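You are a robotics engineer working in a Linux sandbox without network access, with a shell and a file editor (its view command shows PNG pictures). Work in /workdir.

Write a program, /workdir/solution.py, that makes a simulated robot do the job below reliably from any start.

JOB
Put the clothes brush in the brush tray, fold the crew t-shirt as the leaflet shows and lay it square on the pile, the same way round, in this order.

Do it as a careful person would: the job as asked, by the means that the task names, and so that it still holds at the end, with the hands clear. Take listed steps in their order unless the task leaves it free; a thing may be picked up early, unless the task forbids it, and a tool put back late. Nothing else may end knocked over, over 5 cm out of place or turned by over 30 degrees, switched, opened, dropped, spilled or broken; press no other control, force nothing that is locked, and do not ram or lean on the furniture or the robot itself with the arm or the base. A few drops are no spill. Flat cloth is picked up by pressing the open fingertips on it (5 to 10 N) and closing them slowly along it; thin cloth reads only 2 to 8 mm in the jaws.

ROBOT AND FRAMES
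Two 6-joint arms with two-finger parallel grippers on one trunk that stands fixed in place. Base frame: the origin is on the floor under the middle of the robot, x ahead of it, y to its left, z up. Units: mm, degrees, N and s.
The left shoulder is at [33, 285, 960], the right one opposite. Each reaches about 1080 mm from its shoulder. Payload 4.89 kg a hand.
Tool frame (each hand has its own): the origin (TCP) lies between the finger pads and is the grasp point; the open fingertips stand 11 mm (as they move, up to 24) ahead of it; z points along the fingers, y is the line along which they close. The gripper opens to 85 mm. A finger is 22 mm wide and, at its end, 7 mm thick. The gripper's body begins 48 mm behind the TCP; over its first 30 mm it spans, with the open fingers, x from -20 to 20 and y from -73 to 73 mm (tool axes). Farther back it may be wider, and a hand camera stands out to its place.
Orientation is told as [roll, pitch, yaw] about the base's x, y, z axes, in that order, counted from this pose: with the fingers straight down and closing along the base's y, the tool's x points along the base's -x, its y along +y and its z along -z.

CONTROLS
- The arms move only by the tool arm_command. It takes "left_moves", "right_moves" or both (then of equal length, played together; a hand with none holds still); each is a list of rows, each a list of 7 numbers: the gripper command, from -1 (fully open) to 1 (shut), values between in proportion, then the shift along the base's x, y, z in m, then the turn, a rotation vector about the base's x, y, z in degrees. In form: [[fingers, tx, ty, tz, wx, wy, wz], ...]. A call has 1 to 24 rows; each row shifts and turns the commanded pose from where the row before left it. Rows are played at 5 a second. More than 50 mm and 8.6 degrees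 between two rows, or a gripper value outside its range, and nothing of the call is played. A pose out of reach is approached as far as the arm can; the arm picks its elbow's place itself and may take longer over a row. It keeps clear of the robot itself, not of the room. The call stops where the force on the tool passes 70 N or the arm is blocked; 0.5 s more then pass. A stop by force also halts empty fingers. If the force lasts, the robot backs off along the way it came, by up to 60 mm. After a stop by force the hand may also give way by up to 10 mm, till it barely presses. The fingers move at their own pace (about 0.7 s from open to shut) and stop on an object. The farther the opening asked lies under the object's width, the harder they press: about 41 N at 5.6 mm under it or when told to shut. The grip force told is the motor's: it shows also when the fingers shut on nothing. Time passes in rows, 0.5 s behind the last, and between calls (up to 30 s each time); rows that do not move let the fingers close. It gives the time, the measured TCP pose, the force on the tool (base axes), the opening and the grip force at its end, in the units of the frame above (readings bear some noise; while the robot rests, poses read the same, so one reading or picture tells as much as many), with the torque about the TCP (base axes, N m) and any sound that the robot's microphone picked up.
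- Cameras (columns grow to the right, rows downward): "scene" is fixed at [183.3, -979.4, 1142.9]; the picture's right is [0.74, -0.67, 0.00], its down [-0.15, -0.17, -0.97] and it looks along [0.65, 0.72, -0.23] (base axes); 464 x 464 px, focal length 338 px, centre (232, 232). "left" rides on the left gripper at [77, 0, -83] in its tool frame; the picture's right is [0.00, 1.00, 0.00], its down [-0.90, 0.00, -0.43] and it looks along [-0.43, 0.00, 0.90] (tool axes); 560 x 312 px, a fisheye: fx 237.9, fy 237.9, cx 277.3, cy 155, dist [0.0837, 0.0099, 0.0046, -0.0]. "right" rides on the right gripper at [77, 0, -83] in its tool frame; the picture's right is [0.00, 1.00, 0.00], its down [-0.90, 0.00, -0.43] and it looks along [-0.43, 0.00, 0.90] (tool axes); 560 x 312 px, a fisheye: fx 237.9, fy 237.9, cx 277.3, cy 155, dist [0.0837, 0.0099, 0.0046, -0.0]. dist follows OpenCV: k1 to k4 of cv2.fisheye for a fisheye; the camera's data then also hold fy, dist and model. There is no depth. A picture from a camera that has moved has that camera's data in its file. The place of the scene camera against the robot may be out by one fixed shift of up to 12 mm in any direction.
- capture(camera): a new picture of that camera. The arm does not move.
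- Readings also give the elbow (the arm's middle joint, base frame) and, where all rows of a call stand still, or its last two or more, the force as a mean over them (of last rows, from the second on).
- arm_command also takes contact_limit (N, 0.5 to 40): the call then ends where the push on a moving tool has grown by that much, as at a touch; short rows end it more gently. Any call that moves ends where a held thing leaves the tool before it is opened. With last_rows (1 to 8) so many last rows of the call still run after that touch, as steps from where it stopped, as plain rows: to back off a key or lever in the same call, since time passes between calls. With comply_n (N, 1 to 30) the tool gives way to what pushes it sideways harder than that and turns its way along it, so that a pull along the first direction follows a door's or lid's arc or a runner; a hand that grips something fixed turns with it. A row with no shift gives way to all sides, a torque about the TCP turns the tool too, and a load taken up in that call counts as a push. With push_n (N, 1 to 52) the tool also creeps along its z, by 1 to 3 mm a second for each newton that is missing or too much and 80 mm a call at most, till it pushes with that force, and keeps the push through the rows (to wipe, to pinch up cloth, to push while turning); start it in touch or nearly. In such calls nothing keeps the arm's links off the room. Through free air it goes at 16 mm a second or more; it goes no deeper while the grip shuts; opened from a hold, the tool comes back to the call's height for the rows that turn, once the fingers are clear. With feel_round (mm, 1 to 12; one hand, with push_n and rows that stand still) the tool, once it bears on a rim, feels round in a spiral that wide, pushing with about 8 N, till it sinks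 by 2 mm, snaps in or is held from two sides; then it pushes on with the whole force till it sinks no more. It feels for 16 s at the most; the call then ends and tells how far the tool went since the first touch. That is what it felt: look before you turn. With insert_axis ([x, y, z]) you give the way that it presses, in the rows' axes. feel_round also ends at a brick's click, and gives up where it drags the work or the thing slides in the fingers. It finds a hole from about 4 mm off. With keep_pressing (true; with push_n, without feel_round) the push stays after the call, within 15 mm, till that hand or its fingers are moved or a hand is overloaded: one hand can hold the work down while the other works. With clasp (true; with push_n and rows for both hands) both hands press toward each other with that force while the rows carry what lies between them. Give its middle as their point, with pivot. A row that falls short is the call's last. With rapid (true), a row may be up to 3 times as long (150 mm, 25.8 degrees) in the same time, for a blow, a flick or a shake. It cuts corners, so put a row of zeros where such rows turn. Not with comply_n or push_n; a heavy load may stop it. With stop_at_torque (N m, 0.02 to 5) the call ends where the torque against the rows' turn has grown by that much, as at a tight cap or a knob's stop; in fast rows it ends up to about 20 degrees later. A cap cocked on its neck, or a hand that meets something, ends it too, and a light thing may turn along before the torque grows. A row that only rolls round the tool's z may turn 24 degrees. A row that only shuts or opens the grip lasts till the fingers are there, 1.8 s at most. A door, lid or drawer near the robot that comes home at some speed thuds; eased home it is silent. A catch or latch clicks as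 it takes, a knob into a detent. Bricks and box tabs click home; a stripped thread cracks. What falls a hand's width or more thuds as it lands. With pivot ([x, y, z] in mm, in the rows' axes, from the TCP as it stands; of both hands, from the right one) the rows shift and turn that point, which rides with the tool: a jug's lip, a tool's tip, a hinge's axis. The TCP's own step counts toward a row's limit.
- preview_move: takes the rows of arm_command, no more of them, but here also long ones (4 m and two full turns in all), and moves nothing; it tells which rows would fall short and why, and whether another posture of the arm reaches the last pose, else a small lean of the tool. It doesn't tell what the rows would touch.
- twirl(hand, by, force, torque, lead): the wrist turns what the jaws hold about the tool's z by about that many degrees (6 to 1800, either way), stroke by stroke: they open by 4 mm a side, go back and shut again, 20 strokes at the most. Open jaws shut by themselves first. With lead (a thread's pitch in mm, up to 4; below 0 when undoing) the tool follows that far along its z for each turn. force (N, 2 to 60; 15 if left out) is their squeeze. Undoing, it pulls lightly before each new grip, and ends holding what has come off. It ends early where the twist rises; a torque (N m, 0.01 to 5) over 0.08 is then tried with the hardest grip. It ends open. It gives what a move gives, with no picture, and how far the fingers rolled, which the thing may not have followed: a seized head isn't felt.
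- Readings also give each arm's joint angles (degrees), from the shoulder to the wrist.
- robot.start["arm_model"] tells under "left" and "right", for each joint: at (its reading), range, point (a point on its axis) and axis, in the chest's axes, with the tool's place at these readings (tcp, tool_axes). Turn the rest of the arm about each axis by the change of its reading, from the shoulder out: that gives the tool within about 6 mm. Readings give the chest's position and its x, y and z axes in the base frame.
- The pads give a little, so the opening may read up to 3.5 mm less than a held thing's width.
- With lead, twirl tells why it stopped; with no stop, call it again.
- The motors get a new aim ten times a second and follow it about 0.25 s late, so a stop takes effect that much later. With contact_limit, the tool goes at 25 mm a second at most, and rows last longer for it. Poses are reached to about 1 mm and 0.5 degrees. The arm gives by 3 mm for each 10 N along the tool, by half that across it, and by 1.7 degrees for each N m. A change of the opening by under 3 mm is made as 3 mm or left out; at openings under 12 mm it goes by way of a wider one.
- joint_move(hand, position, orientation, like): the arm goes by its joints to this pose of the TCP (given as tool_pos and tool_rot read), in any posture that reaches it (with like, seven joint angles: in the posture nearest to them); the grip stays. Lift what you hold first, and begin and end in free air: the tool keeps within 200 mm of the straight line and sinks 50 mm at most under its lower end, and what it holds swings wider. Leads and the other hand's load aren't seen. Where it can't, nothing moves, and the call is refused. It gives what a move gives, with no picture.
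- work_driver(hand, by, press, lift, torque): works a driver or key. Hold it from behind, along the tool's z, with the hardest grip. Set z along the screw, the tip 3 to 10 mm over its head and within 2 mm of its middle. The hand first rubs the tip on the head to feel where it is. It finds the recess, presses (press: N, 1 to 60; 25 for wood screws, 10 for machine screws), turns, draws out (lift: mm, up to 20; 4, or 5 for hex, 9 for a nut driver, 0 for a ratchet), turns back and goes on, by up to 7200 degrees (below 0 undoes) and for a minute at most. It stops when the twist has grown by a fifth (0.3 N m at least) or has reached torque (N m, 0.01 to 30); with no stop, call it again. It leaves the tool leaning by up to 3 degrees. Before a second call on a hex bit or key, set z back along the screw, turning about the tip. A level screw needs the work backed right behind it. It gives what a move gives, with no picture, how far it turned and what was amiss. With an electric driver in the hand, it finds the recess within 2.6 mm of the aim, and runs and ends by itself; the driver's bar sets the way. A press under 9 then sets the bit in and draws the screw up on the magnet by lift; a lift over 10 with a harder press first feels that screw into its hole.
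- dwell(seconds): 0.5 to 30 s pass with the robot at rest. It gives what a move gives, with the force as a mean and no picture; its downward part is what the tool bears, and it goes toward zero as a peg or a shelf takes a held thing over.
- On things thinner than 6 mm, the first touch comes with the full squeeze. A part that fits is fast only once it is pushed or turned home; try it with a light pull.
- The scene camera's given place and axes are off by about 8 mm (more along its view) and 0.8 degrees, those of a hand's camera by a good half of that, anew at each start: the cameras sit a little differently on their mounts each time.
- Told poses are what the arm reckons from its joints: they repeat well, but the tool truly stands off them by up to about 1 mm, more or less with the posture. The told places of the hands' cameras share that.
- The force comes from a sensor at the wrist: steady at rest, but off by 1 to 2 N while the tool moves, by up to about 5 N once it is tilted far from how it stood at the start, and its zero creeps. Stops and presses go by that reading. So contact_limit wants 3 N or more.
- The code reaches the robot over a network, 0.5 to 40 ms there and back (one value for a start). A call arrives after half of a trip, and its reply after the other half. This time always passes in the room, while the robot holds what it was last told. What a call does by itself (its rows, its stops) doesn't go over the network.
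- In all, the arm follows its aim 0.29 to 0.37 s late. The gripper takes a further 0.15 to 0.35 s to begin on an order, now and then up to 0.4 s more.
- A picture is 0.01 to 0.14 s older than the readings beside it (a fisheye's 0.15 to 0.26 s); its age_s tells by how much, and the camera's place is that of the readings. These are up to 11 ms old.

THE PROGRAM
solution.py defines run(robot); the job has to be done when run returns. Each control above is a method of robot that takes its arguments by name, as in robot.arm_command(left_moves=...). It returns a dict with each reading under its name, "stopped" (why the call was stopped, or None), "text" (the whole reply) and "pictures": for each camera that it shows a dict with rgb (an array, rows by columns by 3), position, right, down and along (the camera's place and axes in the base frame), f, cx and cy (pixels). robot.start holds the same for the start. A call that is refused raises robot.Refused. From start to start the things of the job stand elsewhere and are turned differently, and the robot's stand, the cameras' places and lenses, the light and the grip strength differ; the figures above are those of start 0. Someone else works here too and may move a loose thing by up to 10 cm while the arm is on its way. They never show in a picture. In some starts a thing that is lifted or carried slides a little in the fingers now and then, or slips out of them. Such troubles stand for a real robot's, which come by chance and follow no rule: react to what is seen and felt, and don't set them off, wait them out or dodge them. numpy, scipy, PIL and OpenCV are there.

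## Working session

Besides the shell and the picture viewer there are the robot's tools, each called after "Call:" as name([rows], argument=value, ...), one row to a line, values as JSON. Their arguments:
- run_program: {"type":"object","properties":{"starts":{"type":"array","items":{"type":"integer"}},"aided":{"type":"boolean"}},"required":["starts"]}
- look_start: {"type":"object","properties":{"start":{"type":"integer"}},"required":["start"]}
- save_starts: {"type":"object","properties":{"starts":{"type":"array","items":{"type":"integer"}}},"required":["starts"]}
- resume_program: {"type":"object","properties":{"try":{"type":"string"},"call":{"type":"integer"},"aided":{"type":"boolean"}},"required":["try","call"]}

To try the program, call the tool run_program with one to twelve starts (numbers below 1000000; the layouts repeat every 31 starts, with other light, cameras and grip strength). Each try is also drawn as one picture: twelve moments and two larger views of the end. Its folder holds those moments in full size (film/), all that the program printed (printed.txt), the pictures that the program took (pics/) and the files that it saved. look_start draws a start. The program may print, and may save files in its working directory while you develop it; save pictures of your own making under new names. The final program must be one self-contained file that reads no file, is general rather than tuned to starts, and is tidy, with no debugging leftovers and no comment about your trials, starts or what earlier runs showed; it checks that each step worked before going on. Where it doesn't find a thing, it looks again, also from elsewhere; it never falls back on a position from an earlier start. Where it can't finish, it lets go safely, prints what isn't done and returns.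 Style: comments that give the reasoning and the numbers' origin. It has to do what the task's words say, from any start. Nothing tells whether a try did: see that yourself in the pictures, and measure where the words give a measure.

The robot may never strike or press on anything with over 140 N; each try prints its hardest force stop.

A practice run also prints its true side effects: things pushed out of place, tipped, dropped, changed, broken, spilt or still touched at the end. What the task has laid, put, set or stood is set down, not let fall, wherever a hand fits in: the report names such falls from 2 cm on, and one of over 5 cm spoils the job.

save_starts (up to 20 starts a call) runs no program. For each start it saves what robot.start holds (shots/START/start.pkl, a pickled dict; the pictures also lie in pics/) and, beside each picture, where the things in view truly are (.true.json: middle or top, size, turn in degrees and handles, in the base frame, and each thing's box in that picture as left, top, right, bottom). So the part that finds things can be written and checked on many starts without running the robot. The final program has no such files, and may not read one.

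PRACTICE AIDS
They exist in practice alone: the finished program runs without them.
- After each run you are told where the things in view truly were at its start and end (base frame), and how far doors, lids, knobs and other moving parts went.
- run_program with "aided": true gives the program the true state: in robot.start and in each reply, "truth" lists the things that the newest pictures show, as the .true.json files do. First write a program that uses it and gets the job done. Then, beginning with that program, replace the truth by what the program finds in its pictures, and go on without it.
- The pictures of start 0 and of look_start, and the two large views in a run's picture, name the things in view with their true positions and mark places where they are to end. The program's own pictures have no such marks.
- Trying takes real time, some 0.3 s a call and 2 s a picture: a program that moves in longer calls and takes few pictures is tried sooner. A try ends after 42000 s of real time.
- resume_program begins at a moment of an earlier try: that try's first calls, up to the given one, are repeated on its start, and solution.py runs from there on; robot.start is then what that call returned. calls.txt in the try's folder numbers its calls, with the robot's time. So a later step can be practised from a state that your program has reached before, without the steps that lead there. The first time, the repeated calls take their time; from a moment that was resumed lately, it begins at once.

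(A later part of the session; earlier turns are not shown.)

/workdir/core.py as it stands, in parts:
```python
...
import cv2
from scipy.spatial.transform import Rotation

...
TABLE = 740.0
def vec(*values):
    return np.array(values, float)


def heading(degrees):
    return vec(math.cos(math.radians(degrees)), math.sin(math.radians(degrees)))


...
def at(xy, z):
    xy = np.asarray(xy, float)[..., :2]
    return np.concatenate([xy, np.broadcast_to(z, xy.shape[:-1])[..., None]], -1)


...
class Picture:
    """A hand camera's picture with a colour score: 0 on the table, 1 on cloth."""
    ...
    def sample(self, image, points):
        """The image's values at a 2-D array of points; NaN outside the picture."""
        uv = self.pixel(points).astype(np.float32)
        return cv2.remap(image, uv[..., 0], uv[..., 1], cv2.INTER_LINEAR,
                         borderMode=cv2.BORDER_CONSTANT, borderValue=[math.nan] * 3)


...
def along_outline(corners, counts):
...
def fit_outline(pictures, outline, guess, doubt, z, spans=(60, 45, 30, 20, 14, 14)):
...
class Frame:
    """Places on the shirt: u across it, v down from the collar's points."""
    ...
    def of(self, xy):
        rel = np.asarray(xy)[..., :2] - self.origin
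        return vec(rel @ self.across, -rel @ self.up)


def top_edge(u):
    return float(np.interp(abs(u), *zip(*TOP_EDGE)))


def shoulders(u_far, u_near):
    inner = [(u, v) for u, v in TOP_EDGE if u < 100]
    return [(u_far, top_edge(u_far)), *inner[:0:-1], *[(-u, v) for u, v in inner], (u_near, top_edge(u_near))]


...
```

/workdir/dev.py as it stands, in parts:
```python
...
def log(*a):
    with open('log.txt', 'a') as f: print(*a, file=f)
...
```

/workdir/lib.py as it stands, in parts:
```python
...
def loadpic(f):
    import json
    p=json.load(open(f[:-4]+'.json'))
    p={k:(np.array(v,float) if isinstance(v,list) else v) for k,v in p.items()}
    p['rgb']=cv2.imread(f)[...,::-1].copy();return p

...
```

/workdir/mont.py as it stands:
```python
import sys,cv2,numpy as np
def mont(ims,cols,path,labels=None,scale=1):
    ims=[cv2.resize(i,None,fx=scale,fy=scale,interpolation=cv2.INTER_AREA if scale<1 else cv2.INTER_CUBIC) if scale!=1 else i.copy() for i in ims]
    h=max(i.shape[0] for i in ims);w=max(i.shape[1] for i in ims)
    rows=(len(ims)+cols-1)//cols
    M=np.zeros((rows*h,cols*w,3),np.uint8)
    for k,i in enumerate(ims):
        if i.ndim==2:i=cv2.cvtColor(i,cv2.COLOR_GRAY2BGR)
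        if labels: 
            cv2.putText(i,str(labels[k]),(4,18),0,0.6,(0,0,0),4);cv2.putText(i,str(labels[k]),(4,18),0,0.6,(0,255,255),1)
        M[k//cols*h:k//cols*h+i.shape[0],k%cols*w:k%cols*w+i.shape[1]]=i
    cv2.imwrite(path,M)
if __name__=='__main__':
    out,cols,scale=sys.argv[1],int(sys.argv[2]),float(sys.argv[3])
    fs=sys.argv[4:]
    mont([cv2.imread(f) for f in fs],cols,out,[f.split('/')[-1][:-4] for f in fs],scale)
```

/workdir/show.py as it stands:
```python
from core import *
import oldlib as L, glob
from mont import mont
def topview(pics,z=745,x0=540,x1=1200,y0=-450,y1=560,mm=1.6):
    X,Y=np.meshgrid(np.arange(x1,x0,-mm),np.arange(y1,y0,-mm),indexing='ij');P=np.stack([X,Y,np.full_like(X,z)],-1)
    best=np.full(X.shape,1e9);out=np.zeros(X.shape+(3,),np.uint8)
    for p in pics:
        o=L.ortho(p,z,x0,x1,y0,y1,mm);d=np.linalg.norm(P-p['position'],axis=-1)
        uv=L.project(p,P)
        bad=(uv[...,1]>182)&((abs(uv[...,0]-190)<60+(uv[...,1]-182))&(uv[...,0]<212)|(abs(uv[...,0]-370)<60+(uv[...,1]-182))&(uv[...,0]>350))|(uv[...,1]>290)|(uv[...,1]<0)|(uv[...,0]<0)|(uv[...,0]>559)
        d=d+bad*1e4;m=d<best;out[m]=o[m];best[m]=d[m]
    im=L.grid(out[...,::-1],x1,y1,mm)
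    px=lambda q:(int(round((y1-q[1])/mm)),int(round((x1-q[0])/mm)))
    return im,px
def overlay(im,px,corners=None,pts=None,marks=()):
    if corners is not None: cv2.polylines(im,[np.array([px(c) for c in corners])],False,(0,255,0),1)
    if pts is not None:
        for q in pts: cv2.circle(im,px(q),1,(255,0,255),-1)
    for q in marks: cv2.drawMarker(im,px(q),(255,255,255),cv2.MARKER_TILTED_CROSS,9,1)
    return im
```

```bash
cd /workdir; grep -v truth runs/010_start6/log.txt; grep folded runs/010_start6/log.txt | head -2; grep leaflet runs/010_start6/log.txt | head -1; ls runs/010_start6/pics; python mont.py v/a.png 3 1 $(ls runs/010_start6/pics/*.png | tail -8) runs/010_start14/pics/008_right.png
```

```text
 t=3.7 real=11 l:[ 599.5  289.7 1195.4] F[-0.2, 0.0, -0.3] gap 85.3/0.2 r:[ 599.9 -211.2 1195.2] F[-0.2, -0.2, 0.0] gap 85.3/0.0 
 t=6.5 real=21 l:[ 689.4  379.2 1195.8] F[-0.1, 0.4, 0.5] gap 85.3/0.0 r:[ 689.8 -300.8 1196.2] F[-0.1, 0.5, 0.2] gap 85.3/0.2 
 t=10.2 real=34 l:[810.1 385.7 922.4] F[0.0, -0.1, 0.0] gap 85.3/0.1 r:[ 833.4 -428.5 1091.9] F[-0.3, -0.3, -0.1] gap 85.3/0.1 
 t=13.8 real=50 l:[ 891.5  207.2 1005.1] F[0.4, -0.4, -0.6] gap 85.3/0.0 r:[ 889.  -362.6  920. ] F[-0.8, -0.3, 0.4] gap 85.3/0.1 
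   truth {'name': 'folded crew t-shirt', 'centre': [904.0, -374.0, 769.0], 'size': [286.0, 372.0, 20.0], 'yaw': -77.0, 'tilt': 0, 'foot_top_z': [760.0, 779.0]}
   truth {'name': 'folded crew t-shirt', 'centre': [905.0, -364.0, 749.0], 'size': [286.0, 372.0, 20.0], 'yaw': -80.0, 'tilt': 0, 'foot_top_z': [736.0, 762.0]}
   truth {'name': 'shirt leaflet', 'centre': [1310.0, -383.0, 873.0], 'size': [420.0, 193.0, 265.0], 'yaw': -88.0, 'tilt': 0, 'foot_top_z': [740.0, 1005.0]}
000_left.json
000_left.png
000_right.json
000_right.png
000_scene.json
000_scene.png
002_left.json
002_left.png
003_right.json
003_right.png
006_left.json
006_left.png
007_right.json
007_right.png
009_left.json
009_left.png
010_right.json
010_right.png
013_left.json
013_left.png
014_right.json
014_right.png[ WARN:0@0.042] global loadsave.cpp:275 findDecoder imread_('runs/010_start14/pics/008_right.png'): can't open/read file: check file path/integrity
Traceback (most recent call last):
  File "/workdir/mont.py", line 16, in <module>
    mont([cv2.imread(f) for f in fs],cols,out,[f.split('/')[-1][:-4] for f in fs],scale)
    ~~~~^^^^^^^^^^^^^^^^^^^^^^^^^^^^^^^^^^^^^^^^^^^^^^^^^^^^^^^^^^^^^^^^^^^^^^^^^^^^^^^^
  File "/workdir/mont.py", line 3, in mont
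    ims=[cv2.resize(i,None,fx=scale,fy=scale,interpolation=cv2.INTER_AREA if scale<1 else cv2.INTER_CUBIC) if scale!=1 else i.copy() for i in ims]
                                                                                                                            ^^^^^^
AttributeError: 'NoneType' object has no attribute 'copy'
```

View /workdir/v/a.png

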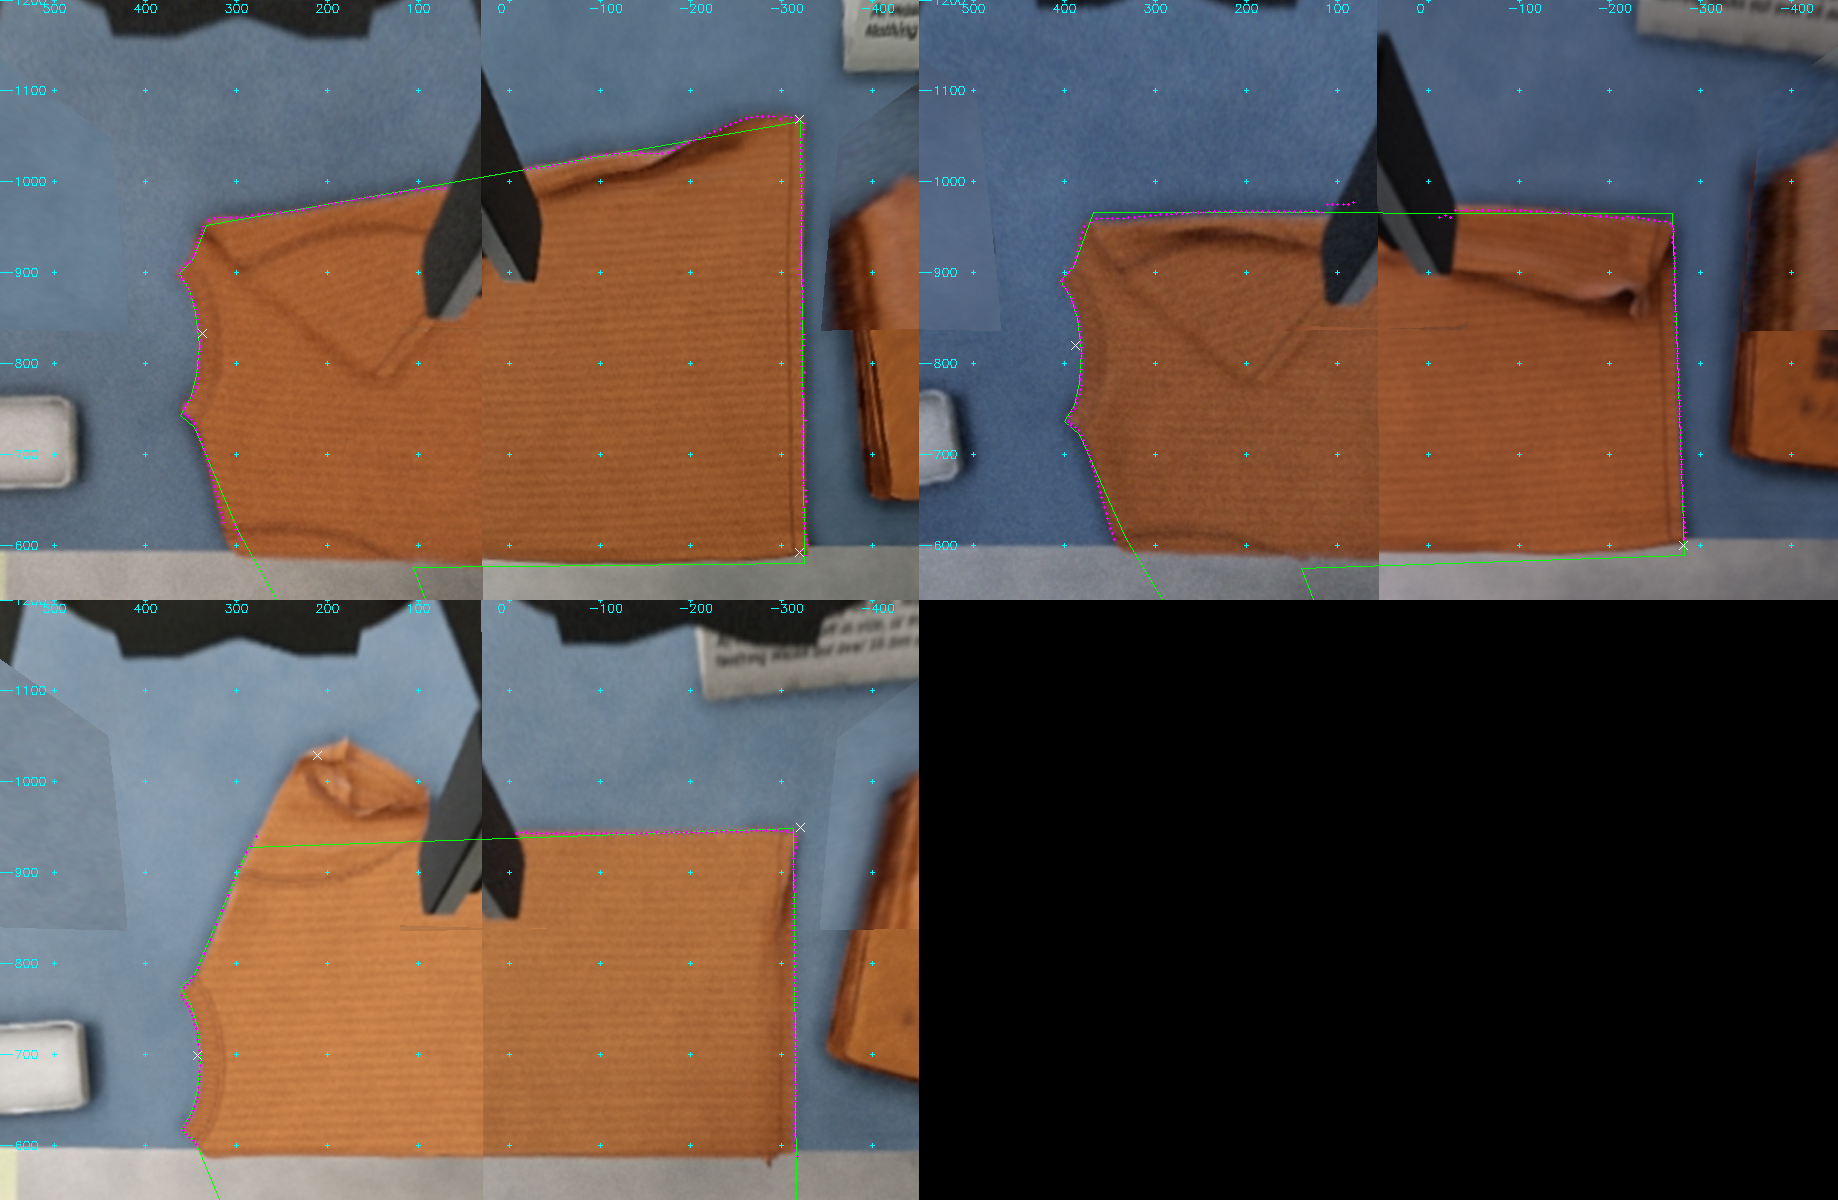

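```bash
cd /workdir; python mont.py v/a.png 3 1 $(ls runs/010_start6/pics/*.png | tail -8) $(ls runs/010_start14/pics/*.png | tail -3 | head -1)
```

```text
(no output)
```

View /workdir/v/a.png

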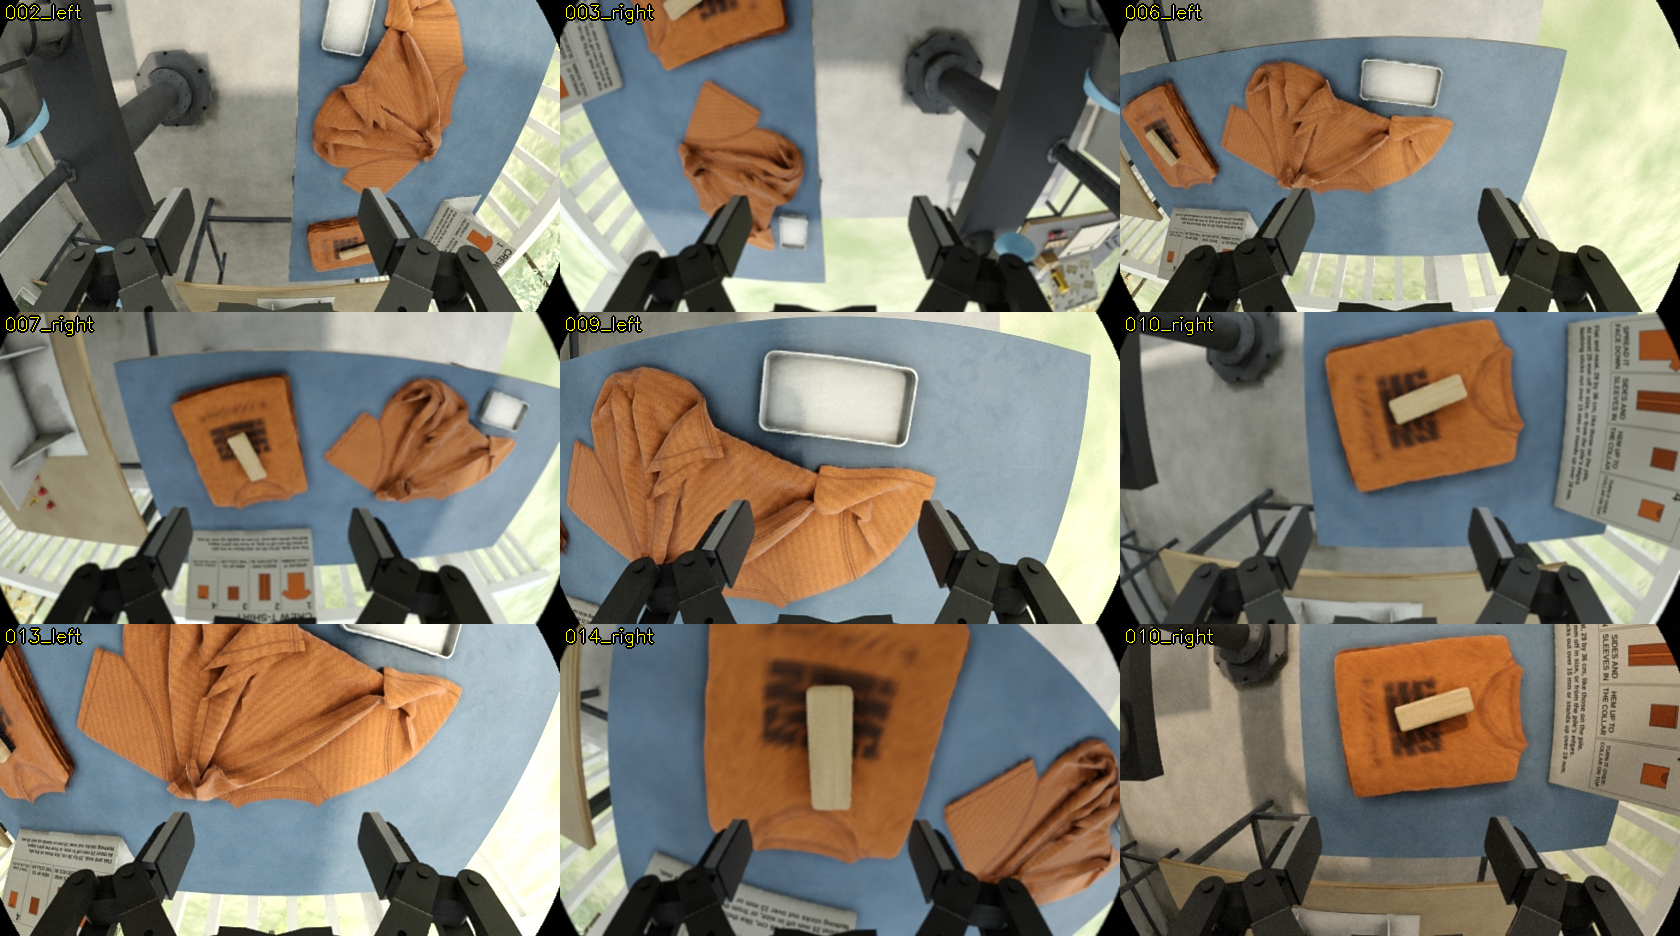

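```bash
cd /workdir; cat > find.py <<'E'


# ---------------------------------------------------------------- finding things

CELL = 2.0
GRID = np.stack(np.meshgrid(np.arange(500, 1400, CELL), np.arange(-950, 950, CELL), indexing='ij'), -1)
FINGERS = [[(140, 170), (215, 170), (215, 312), (0, 312)], [(345, 170), (420, 170), (560, 312), (345, 312)],
           [(0, 292), (560, 292), (560, 312), (0, 312)]]
PILE_TOP, PILE_WIDTH, PILE_LENGTH = TABLE + 39, 286.0, 372.0
BRUSH_SIZE, BRUSH_HEIGHT = (130.0, 42.0), 33.0
TRAY_SIZE, TRAY_HEIGHT = (180.0, 95.0), 22.0


def unhidden(picture, points):
    free = cv2.fillPoly(np.ones(picture.score.shape, np.float32), [np.int32(FINGERS[0])], 0)
    for corners in FINGERS[1:]:
        cv2.fillPoly(free, [np.int32(corners)], 0)
    return picture.sample(free, points) > 0.99


def mount_error(first, second):
    points = at(GRID, TABLE + 15)
    views, both = [], np.ones(GRID.shape[:2], np.uint8)
    for picture in (first, second):
        grey = np.nan_to_num(picture.sample(np.log(picture.rgb[..., 0] + 20), points))
        detail = cv2.GaussianBlur(grey, (0, 0), 1) - cv2.GaussianBlur(grey, (0, 0), 6)
        views.append(np.uint8(np.clip(128 + 350 * detail, 0, 255)))
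        both &= unhidden(picture, points)
    both &= np.linalg.norm(GRID - first.eye[:2], axis=-1) < 650
    both = cv2.erode(both, np.ones((27, 27))) & cv2.dilate(np.uint8(first.sample(first.score, points) > 0.8), np.ones((9, 9)))
    here = cv2.goodFeaturesToTrack(views[0], 150, 0.05, 6, mask=both, blockSize=9)
    if here is None or len(here) < 15:
        return np.zeros(6)
    there, found, _ = cv2.calcOpticalFlowPyrLK(*views, here, None, winSize=(23, 23), maxLevel=2)
    spots = [at(GRID[0, 0] + CELL * cells[found[:, 0] > 0, 0, ::-1], TABLE + 15) for cells in (here, there)]

    def landing(picture, spot, mount):
        eye = picture.eye + picture.axes @ mount[3:]
        ray = Rotation.from_rotvec(picture.axes @ mount[:3], degrees=True).apply(spot - picture.eye)
        return (eye + ray * (spot[:, 2:] - eye[2]) / ray[:, 2:])[:, :2]

    def misses(mount):
        apart = landing(first, spots[0], mount) - landing(second, spots[1], mount)
        return np.append(apart.ravel() / np.sqrt(1 + (apart.ravel() / 3) ** 2) / 3, mount / np.repeat([0.3, 3.0], 3))

    return least_squares(misses, np.zeros(6)).x


def plan_view(pictures, z):
    """Colour score and colour on the plane at height z, from the nearest camera that sees each cell."""
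    points = at(GRID, z)
    nearest = np.full(GRID.shape[:2], np.inf)
    score, rgb = np.full(GRID.shape[:2], np.nan, np.float32), np.zeros(points.shape, np.float32)
    for picture in pictures:
        distance = np.linalg.norm(GRID - picture.eye[:2], axis=-1)
        better = unhidden(picture, points) & (distance < nearest)
        nearest[better] = distance[better]
        score[better] = picture.sample(picture.score, points)[better]
        rgb[better] = picture.sample(picture.rgb, points)[better]
    return score, rgb


def blobs(mask, smallest, opening=3):
    """Outlines (table coordinates) of the mask's patches, largest first."""
    mask = cv2.morphologyEx(np.uint8(mask), cv2.MORPH_OPEN, np.ones((opening, opening)))
    contours = cv2.findContours(mask, cv2.RETR_EXTERNAL, cv2.CHAIN_APPROX_NONE)[0]
    outlines = [np.float32(GRID[0, 0] + CELL * c[:, 0, ::-1]) for c in contours]
    return sorted((o for o in outlines if cv2.contourArea(o) > smallest), key=cv2.contourArea, reverse=True)


class Box:
    """The smallest rectangle round an outline; angle is that of its long side."""

    def __init__(self, outline, near_angle=0.0):
        centre, (a, b), angle = cv2.minAreaRect(outline)
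        self.centre, self.size = vec(*centre), vec(max(a, b), min(a, b)) + CELL
        self.angle = (angle + (0 if a >= b else 90) - near_angle + 90) % 180 - 90 + near_angle
        self.filled = cv2.contourArea(outline) / max(a * b, 1)

    def like(self, size, tolerance):
        return self.filled > 0.8 and np.all(np.abs(self.size - size) < tolerance)


def is_cloth(score, rgb):
    return (score > 0.65) & (rgb[..., 1] < 0.76 * rgb[..., 0])


def find_table(pictures):
    score, _ = plan_view(pictures, TABLE)
    patches = blobs(score < 0.14, 3e5, 7)
    if not patches:
        return None
    x, y = patches[0].T
    left = np.percentile(y[x < x.min() + 300], 97)
    return np.median(x[(x < x.min() + 25) & (y < left - 40) & (y > y.min() + 40)]) - CELL, left


def find_tray(pictures):
    score, rgb = plan_view(pictures, TABLE + 0.7 * TRAY_HEIGHT)
    table = cv2.convexHull(np.concatenate(blobs(score < 0.14, 2e4, 7) or [np.zeros((3, 2), np.float32)]))
    pale = (score > 0.16) & ~is_cloth(score, rgb) & (rgb[..., 2] > 0.45 * np.median(rgb[score < 0.14][:, 2]))
    for outline in blobs(pale, 8000, 7):
        box = Box(outline, 90)
        if box.like(vec(*TRAY_SIZE) + 5, 22) and cv2.pointPolygonTest(table, tuple(box.centre), False) > 0:
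            return box


def find_brush(picture):
    z = PILE_TOP + BRUSH_HEIGHT
    score, rgb = plan_view([picture], z)
    wood = (score > 0.36) & (rgb[..., 1] > 0.76 * rgb[..., 0]) & (rgb[..., 1] < rgb[..., 0]) & (rgb[..., 0] > 90)
    for outline in blobs(wood, 2000, 5):
        box = Box(outline)
        shrink = BRUSH_SIZE[0] / box.size[0]
        top = picture.eye + (at(box.centre, z) - picture.eye) * shrink
        if box.like(vec(*BRUSH_SIZE) / shrink, 12) and TABLE - 20 < top[2] < TABLE + 140:
            return top, box.angle


def find_pile(pictures):
    score, rgb = plan_view(pictures, PILE_TOP - 8)
    for outline in blobs(is_cloth(score, rgb), 6e4, 5):
        box = Box(outline)
        if box.like((PILE_LENGTH + 10, PILE_WIDTH + 10), 45):
            guess = [*box.centre + heading(box.angle) * PILE_LENGTH / 2, box.angle, *np.repeat([140, -140, 365], 2)]
            return fit_outline(pictures, folded_outline, guess, [30, 30, 4, 4, 4, 4, 4, 6, 6], PILE_TOP - 8, (30, 20, 14, 14))
E
sed -i 's/^from scipy.spatial.transform import Rotation/from scipy.optimize import least_squares\nfrom scipy.spatial.transform import Rotation/' core.py
cat > t1.py <<'E'
exec(open('core.py').read()+open('arms.py').read()+open('find.py').read())
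from show import topview,overlay,mont,L,glob
import time,ast
np.set_printoptions(precision=1, suppress=True, linewidth=200)
ims=[]
for r in sorted(glob.glob('runs/010_*')):
    fs=sorted(glob.glob(r+'/pics/*.png'))[3:];D=[L.loadpic(f) for f in fs]
    TT=[ast.literal_eval(l[9:]) for l in open(r+'/log.txt') if 'truth' in l]
    T={t['name']:t for t in TT};top=max((t for t in TT if 'folded' in t['name']),key=lambda t:t['centre'][2])
    t=time.time()
    M=[mount_error(Picture(D[2+i]),Picture(D[i])) for i in (0,1)]
    print(r,M[0]*[10,10,10,1,1,1],M[1]*[10,10,10,1,1,1],round(time.time()-t,2))
    for cal in (0,1):
        P=[Picture(d,M[i%2]*cal) for i,d in enumerate(D)]
        o=[]
        for i in (2,4):
            b=find_tray([P[i]]);o+=['tray',None if b is None else np.r_[b.centre-T['brush tray']['centre'][:2],b.angle-90-T['brush tray']['yaw'],b.size]]
        for i in (3,5,7):
            b=find_brush(P[i]);o+=['br',None if b is None else np.r_[b[0]-T['clothes brush']['centre']-[0,0,16],b[1]-90-T['clothes brush']['yaw']]]
        print('  ',*o)
        if cal:
            print('   table',np.array(find_table(P[2:4]))-(vec(*T['orange crew t-shirt']['centre'][:2])-[845,15]))
            for i in (3,5):
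                p,pts,miss=find_pile([P[i]]);F=Frame(*p[:3])
                print('   pile',F.of(top['centre']),round(p[2]-90-top['yaw'],1),p[3:],np.nanstd(miss).round(1),np.isfinite(miss).mean().round(2))
            c=top['centre'];im,px=topview([D[5]],771,c[0]-240,c[0]+240,c[1]-200,c[1]+200,1.2)
            Ft=Frame(*c[:2],top['yaw']+90);overlay(im,px,Ft(vec(143,143,-143,-143,143),vec(186,-186,-186,186,186)),pts[np.isfinite(miss)]);ims.append(im)
mont(ims,6,'v/a.png')
E
python t1.py
```

```text
runs/010_start14 [-1.7  4.4  2.9  4.3  0.1  0.2] [-3.7 -3.5 -2.3 -1.5  0.5  0.5] 0.27
   tray [ -2.1  -8.4   0.8 189.2 104.1] tray [ -1.5  -8.6   0.3 191.1 103.5] br [-7.5  6.4 -3.4 -0.3] br [ 3.2  4.   0.1 -0.8] br [-6.6  2.5 -2.5  0.4]
   tray [ -0.2   1.2   0.6 190.1 104.3] tray [ -0.4  -1.2   0.1 190.9 103.5] br [-3.5  1.7 -0.8 -0.3] br [-1.2  1.9 -2.7  0.4] br [-4.   0.9 -0.9  1.5]
   table [600. 648.]
   pile [  1.1 176.3] -1.4 [ 142.1  141.8 -141.  -142.7  368.4  364.5] 2.7 0.95
   pile [  1.1 180.6] -0.6 [ 140.9  138.9 -140.2 -138.9  365.   360.7] 2.6 0.98
runs/010_start19 [ 1.2  2.1  1.3  1.6 -2.  -1.2] [ 2.  -1.8 -1.2  0.4 -2.9 -1.7] 0.23
   tray [  1.   -4.7   0.7 187.8 104.5] tray [ -1.   -6.1   0.  187.  101.2] br [-1.3  3.3  6.6 -0.1] br [-1.1 -6.   1.8 -0.4] br [ 2.9 -1.   0.7  0.1]
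   tray [ -2.8  -0.7   0.7 187.7 104.1] tray [ -4.   -3.2   0.  187.6 101.2] br [-4.4  0.3  3.  -0.6] br [-2.  -1.2  3.8 -0.2] br [-1.2 -1.9  1.1  0.7]
   table [600. 644.]
   pile [ -1.1 177.1] -1.0 [ 141.1  141.7 -140.4 -142.1  368.5  363.5] 2.7 0.95
   pile [ -2.1 181.6] -0.1 [ 141.4  138.7 -140.7 -138.7  365.9  361.9] 2.5 0.98
runs/010_start23 [-0.3  1.4  0.9 -3.2 -4.  -2.3] [-3.1  3.3  2.1  0.8 -0.5 -0.2] 0.23
   tray [  1.9  -1.7   0.3 183.8  98.7] tray [  1.8   3.    0.  178.9  96. ] br [-11.   -1.1   3.8  -1. ] br [-1.4  4.7  3.3 -0.4] br [-3.4  0.2  0.3 -0.3]
   tray [ -2.4  -3.1   0.1 184.4  98.6] tray [ -2.4   0.7  -0.1 179.6  96.4] br [-10.6   3.1   7.2  -1. ] br [ 2.1  2.8  3.1 -1. ] br [-3.   2.4  0.3 -0.1]
   table [598. 634.]
   pile [  2.3 170.8] -0.9 [ 139.3  138.8 -138.7 -138.7  366.5  361.4] 2.7 0.95
   pile [  2.8 183.5] -0.7 [ 140.4  138.4 -139.8 -138.3  364.1  360.6] 2.7 0.98
runs/010_start3 [-0.3 -1.5 -1.   0.5 -0.1  0. ] [-4.5 -1.  -0.7  0.2  4.   2.8] 0.23
   tray [  1.3   6.2   0.1 187.4 101.7] tray [  0.3   2.1   0.1 188.3 101.4] br [-12.3   2.    4.6  -0.9] br [ 0.2  6.1  7.2 -0.9] br [-6.2 -1.8  1.   0.1]
   tray [  1.5   5.2   0.1 187.2 102. ] tray [  0.2   1.7  -0.1 188.3 101.3] br [-6.   3.  10.   1.3] br [-0.4 -1.7  4.6 -0.9] br [-0.  -0.8  2.   0.5]
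   table [600. 652.]
   pile [ -0.6 177.9] 0.1 [ 140.8  139.9 -139.8 -140.3  368.5  363.1] 2.8 0.96
   pile [ -1.6 181. ] -0.0 [ 140.9  138.6 -140.2 -138.7  364.9  361.4] 2.7 0.98
runs/010_start6 [-0.5  1.6  1.1  0.9  1.2  0.8] [ 1.2  1.8  1.1  3.1 -1.1 -0.6] 0.24
   tray [ -1.5   0.9   0.2 183.  102.2] tray [ -4.3   1.4  -0.6 183.6  99.9] br [-10.8  -5.4  14.6   0.2] br [-6.6 -1.5  0.5  0.2] br [ 2.5 -5.8 -1.9  0.2]
   tray [  0.4   3.7   0.1 183.4 102.2] tray [ -2.5   3.2  -0.1 183.6  99.5] br [-13.5  -0.8  14.    0.6] br [-2.2  0.6  2.1  0.2] br [-0.7 -2.8 -2.6  0.6]
   table [600. 650.]
   pile [ -2.5 172.4] -1.4 [ 140.6  140.1 -139.  -141.   366.1  361.9] 2.6 0.95
   pile [  1.1 177.4] -0.8 [ 139.4  137.7 -138.5 -137.6  361.4  358.1] 2.8 0.98
runs/010_start7 [-1.2 -2.1 -1.4 -2.2  0.2  0.2] [ 0.9  4.   2.6  3.3 -2.9 -1.7] 0.24
   tray [ -3.2   6.8   1.7 187.4 103.8] tray [ -5.   6.  -1. 186. 100.] br [-2.9 -4.3  6.1 -0.3] br [-8.5 -1.2  2.2  0.4] br [ 3.  -4.  -0.4  0.5]
   tray [ -1.2   2.1   0.9 186.2 104.7] tray [ -4.    2.8   0.5 185.7 100.5] br [-7.7  4.1  5.3  0.4] br [-2.3  2.4  5.1  0.4] br [-1.6  0.  -1.   0.8]
   table [600. 644.]
   pile [  0.9 174.1] -1.9 [ 142.2  142.7 -140.9 -143.7  365.8  362.6] 3.0 0.95
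   pile [  2.8 180.1] -0.5 [ 140.6  138.6 -140.  -138.6  364.3  360.9] 2.6 0.98
```

```bash
cd /workdir; cat >> find.py <<'E'


def neck_outline(p):
    corners = [(78, 0), *shoulders(80, -207)[4:]]
    corners[-1] = (-207, top_edge(207) + p[3])
    return Frame(*p[:3])(*np.transpose(corners))


def find_neck(pictures, pile):
    score, rgb = plan_view(pictures, TABLE + 4)
    heaps = [o for o in blobs(is_cloth(score, rgb), 5e4) if cv2.pointPolygonTest(o, tuple(pile(0, 180)), False) < 0]
    if not heaps:
        return None
    score = np.clip(np.nan_to_num(score, nan=0.5), 0, 1)
    best = (-1, None)
    for angle in range(-60, 61, 4):
        points, normals = along_outline(neck_outline([0, 0, angle, 10]), [4, 4, 4, 4, 4, 4, 3, 6])
        origins = heaps[0] - Frame(0, 0, angle)(-78, 0)
        sides = []
        for side in (-5, 5):
            cells = np.float32((origins[:, None] + points + side * normals - GRID[0, 0]) / CELL)
            sides.append(cv2.remap(score, cells[..., 1], cells[..., 0], cv2.INTER_LINEAR).mean(1))
        match = sides[0] - sides[1]
        if match.max() > best[0]:
            best = match.max(), [*origins[match.argmax()], angle, 10]
    return best[0], fit_outline(pictures, neck_outline, best[1], [15, 15, 5, 15], TABLE + 4, (14, 14, 10))
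E
cat > t2.py <<'E'
exec(open('core.py').read()+open('arms.py').read()+open('find.py').read())
from show import topview,overlay,mont,L,glob
import time,ast
np.set_printoptions(precision=1, suppress=True, linewidth=200)
ims=[]
for r in sorted(glob.glob('runs/010_*')):
    fs=sorted(glob.glob(r+'/pics/*.png'))[3:];D=[L.loadpic(f) for f in fs]
    TT=[ast.literal_eval(l[9:]) for l in open(r+'/log.txt') if 'truth' in l]
    T={t['name']:t for t in TT};o=vec(*T['orange crew t-shirt']['centre'][:2])-[845,15]
    M=[mount_error(Picture(D[2+i]),Picture(D[i])) for i in (0,1)]
    P=[Picture(d,M[i%2]) for i,d in enumerate(D)]
    pile=Frame(*find_pile([P[3]])[0][:3])
    for ps in (P[2:4],P[6:7]):
        t=time.time();m,(p,pts,miss)=find_neck(ps,pile);F=Frame(*p[:3])
        print(r,m.round(2),p-[*o,0,0],np.nanstd(miss).round(1),F.of(o+[944,-82]),F.of(o+[984,213]),round(time.time()-t,2))
    if len(ims)<2:
        d=dict(D[6],position=P[6].eye,right=P[6].axes[:,0],down=P[6].axes[:,1],along=P[6].axes[:,2])
        im,px=topview([d],(744,775)[len(ims)],o[0]+780,o[0]+1100,o[1]-180,o[1]+290,.5)
        ims.append(overlay(im,px,neck_outline(p),pts[np.isfinite(miss)],[o+[944,-82],o+[984,213],o+[927,-86]]))
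mont(ims,2,'v/a.png')
E
python t2.py
```

```text
runs/010_start14 0.32 [ 980.5 -209.8  -20.9   10. ] 4.1 [-106.3   79.8] [-396.1  147.9] 0.14
runs/010_start14 0.62 [1053.    56.7    0.9    7. ] 0.8 [136.9 111.2] [-157.4   66.5] 0.09
runs/010_start19 0.34 [ 975.  -209.3  -28.2   10. ] 2.4 [-97.5  87.5] [-376.4  191.8] 0.14
runs/010_start19 0.54 [1043.4   55.3    1.3    5.9] 0.8 [135.  102.5] [-159.    55.8] 0.09
runs/010_start23 0.43 [1040.2   58.8    1.9    6.4] 1.2 [137.6 100.8] [-155.9   51. ] 0.14
runs/010_start23 0.63 [1043.1   55.2    1.8    5.9] 0.7 [134.  103.4] [-159.6   54. ] 0.09
runs/010_start3 0.34 [ 979.1 -202.   -25.6   10. ] 3.1 [-92.9  83.6] [-376.2  175.2] 0.14
runs/010_start3 0.54 [1047.6   59.5    1.2    6.1] 0.7 [139.4 106.5] [-154.7   60.4] 0.09
runs/010_start6 0.38 [1050.3   63.7    1.7    5.5] 1.4 [142.5 110.5] [-151.2   61.9] 0.14
runs/010_start6 0.67 [1047.4   60.     1.3    6.5] 0.7 [139.6 106.6] [-154.4   59.9] 0.09
runs/010_start7 0.4 [ 979.1 -203.3  -31.5    6.5] 3.7 [-85.   93.4] [-357.3  213.6] 0.15
runs/010_start7 0.6 [1044.6   58.5    1.5    6.3] 0.7 [137.8 104.3] [-156.    56.5] 0.1
```

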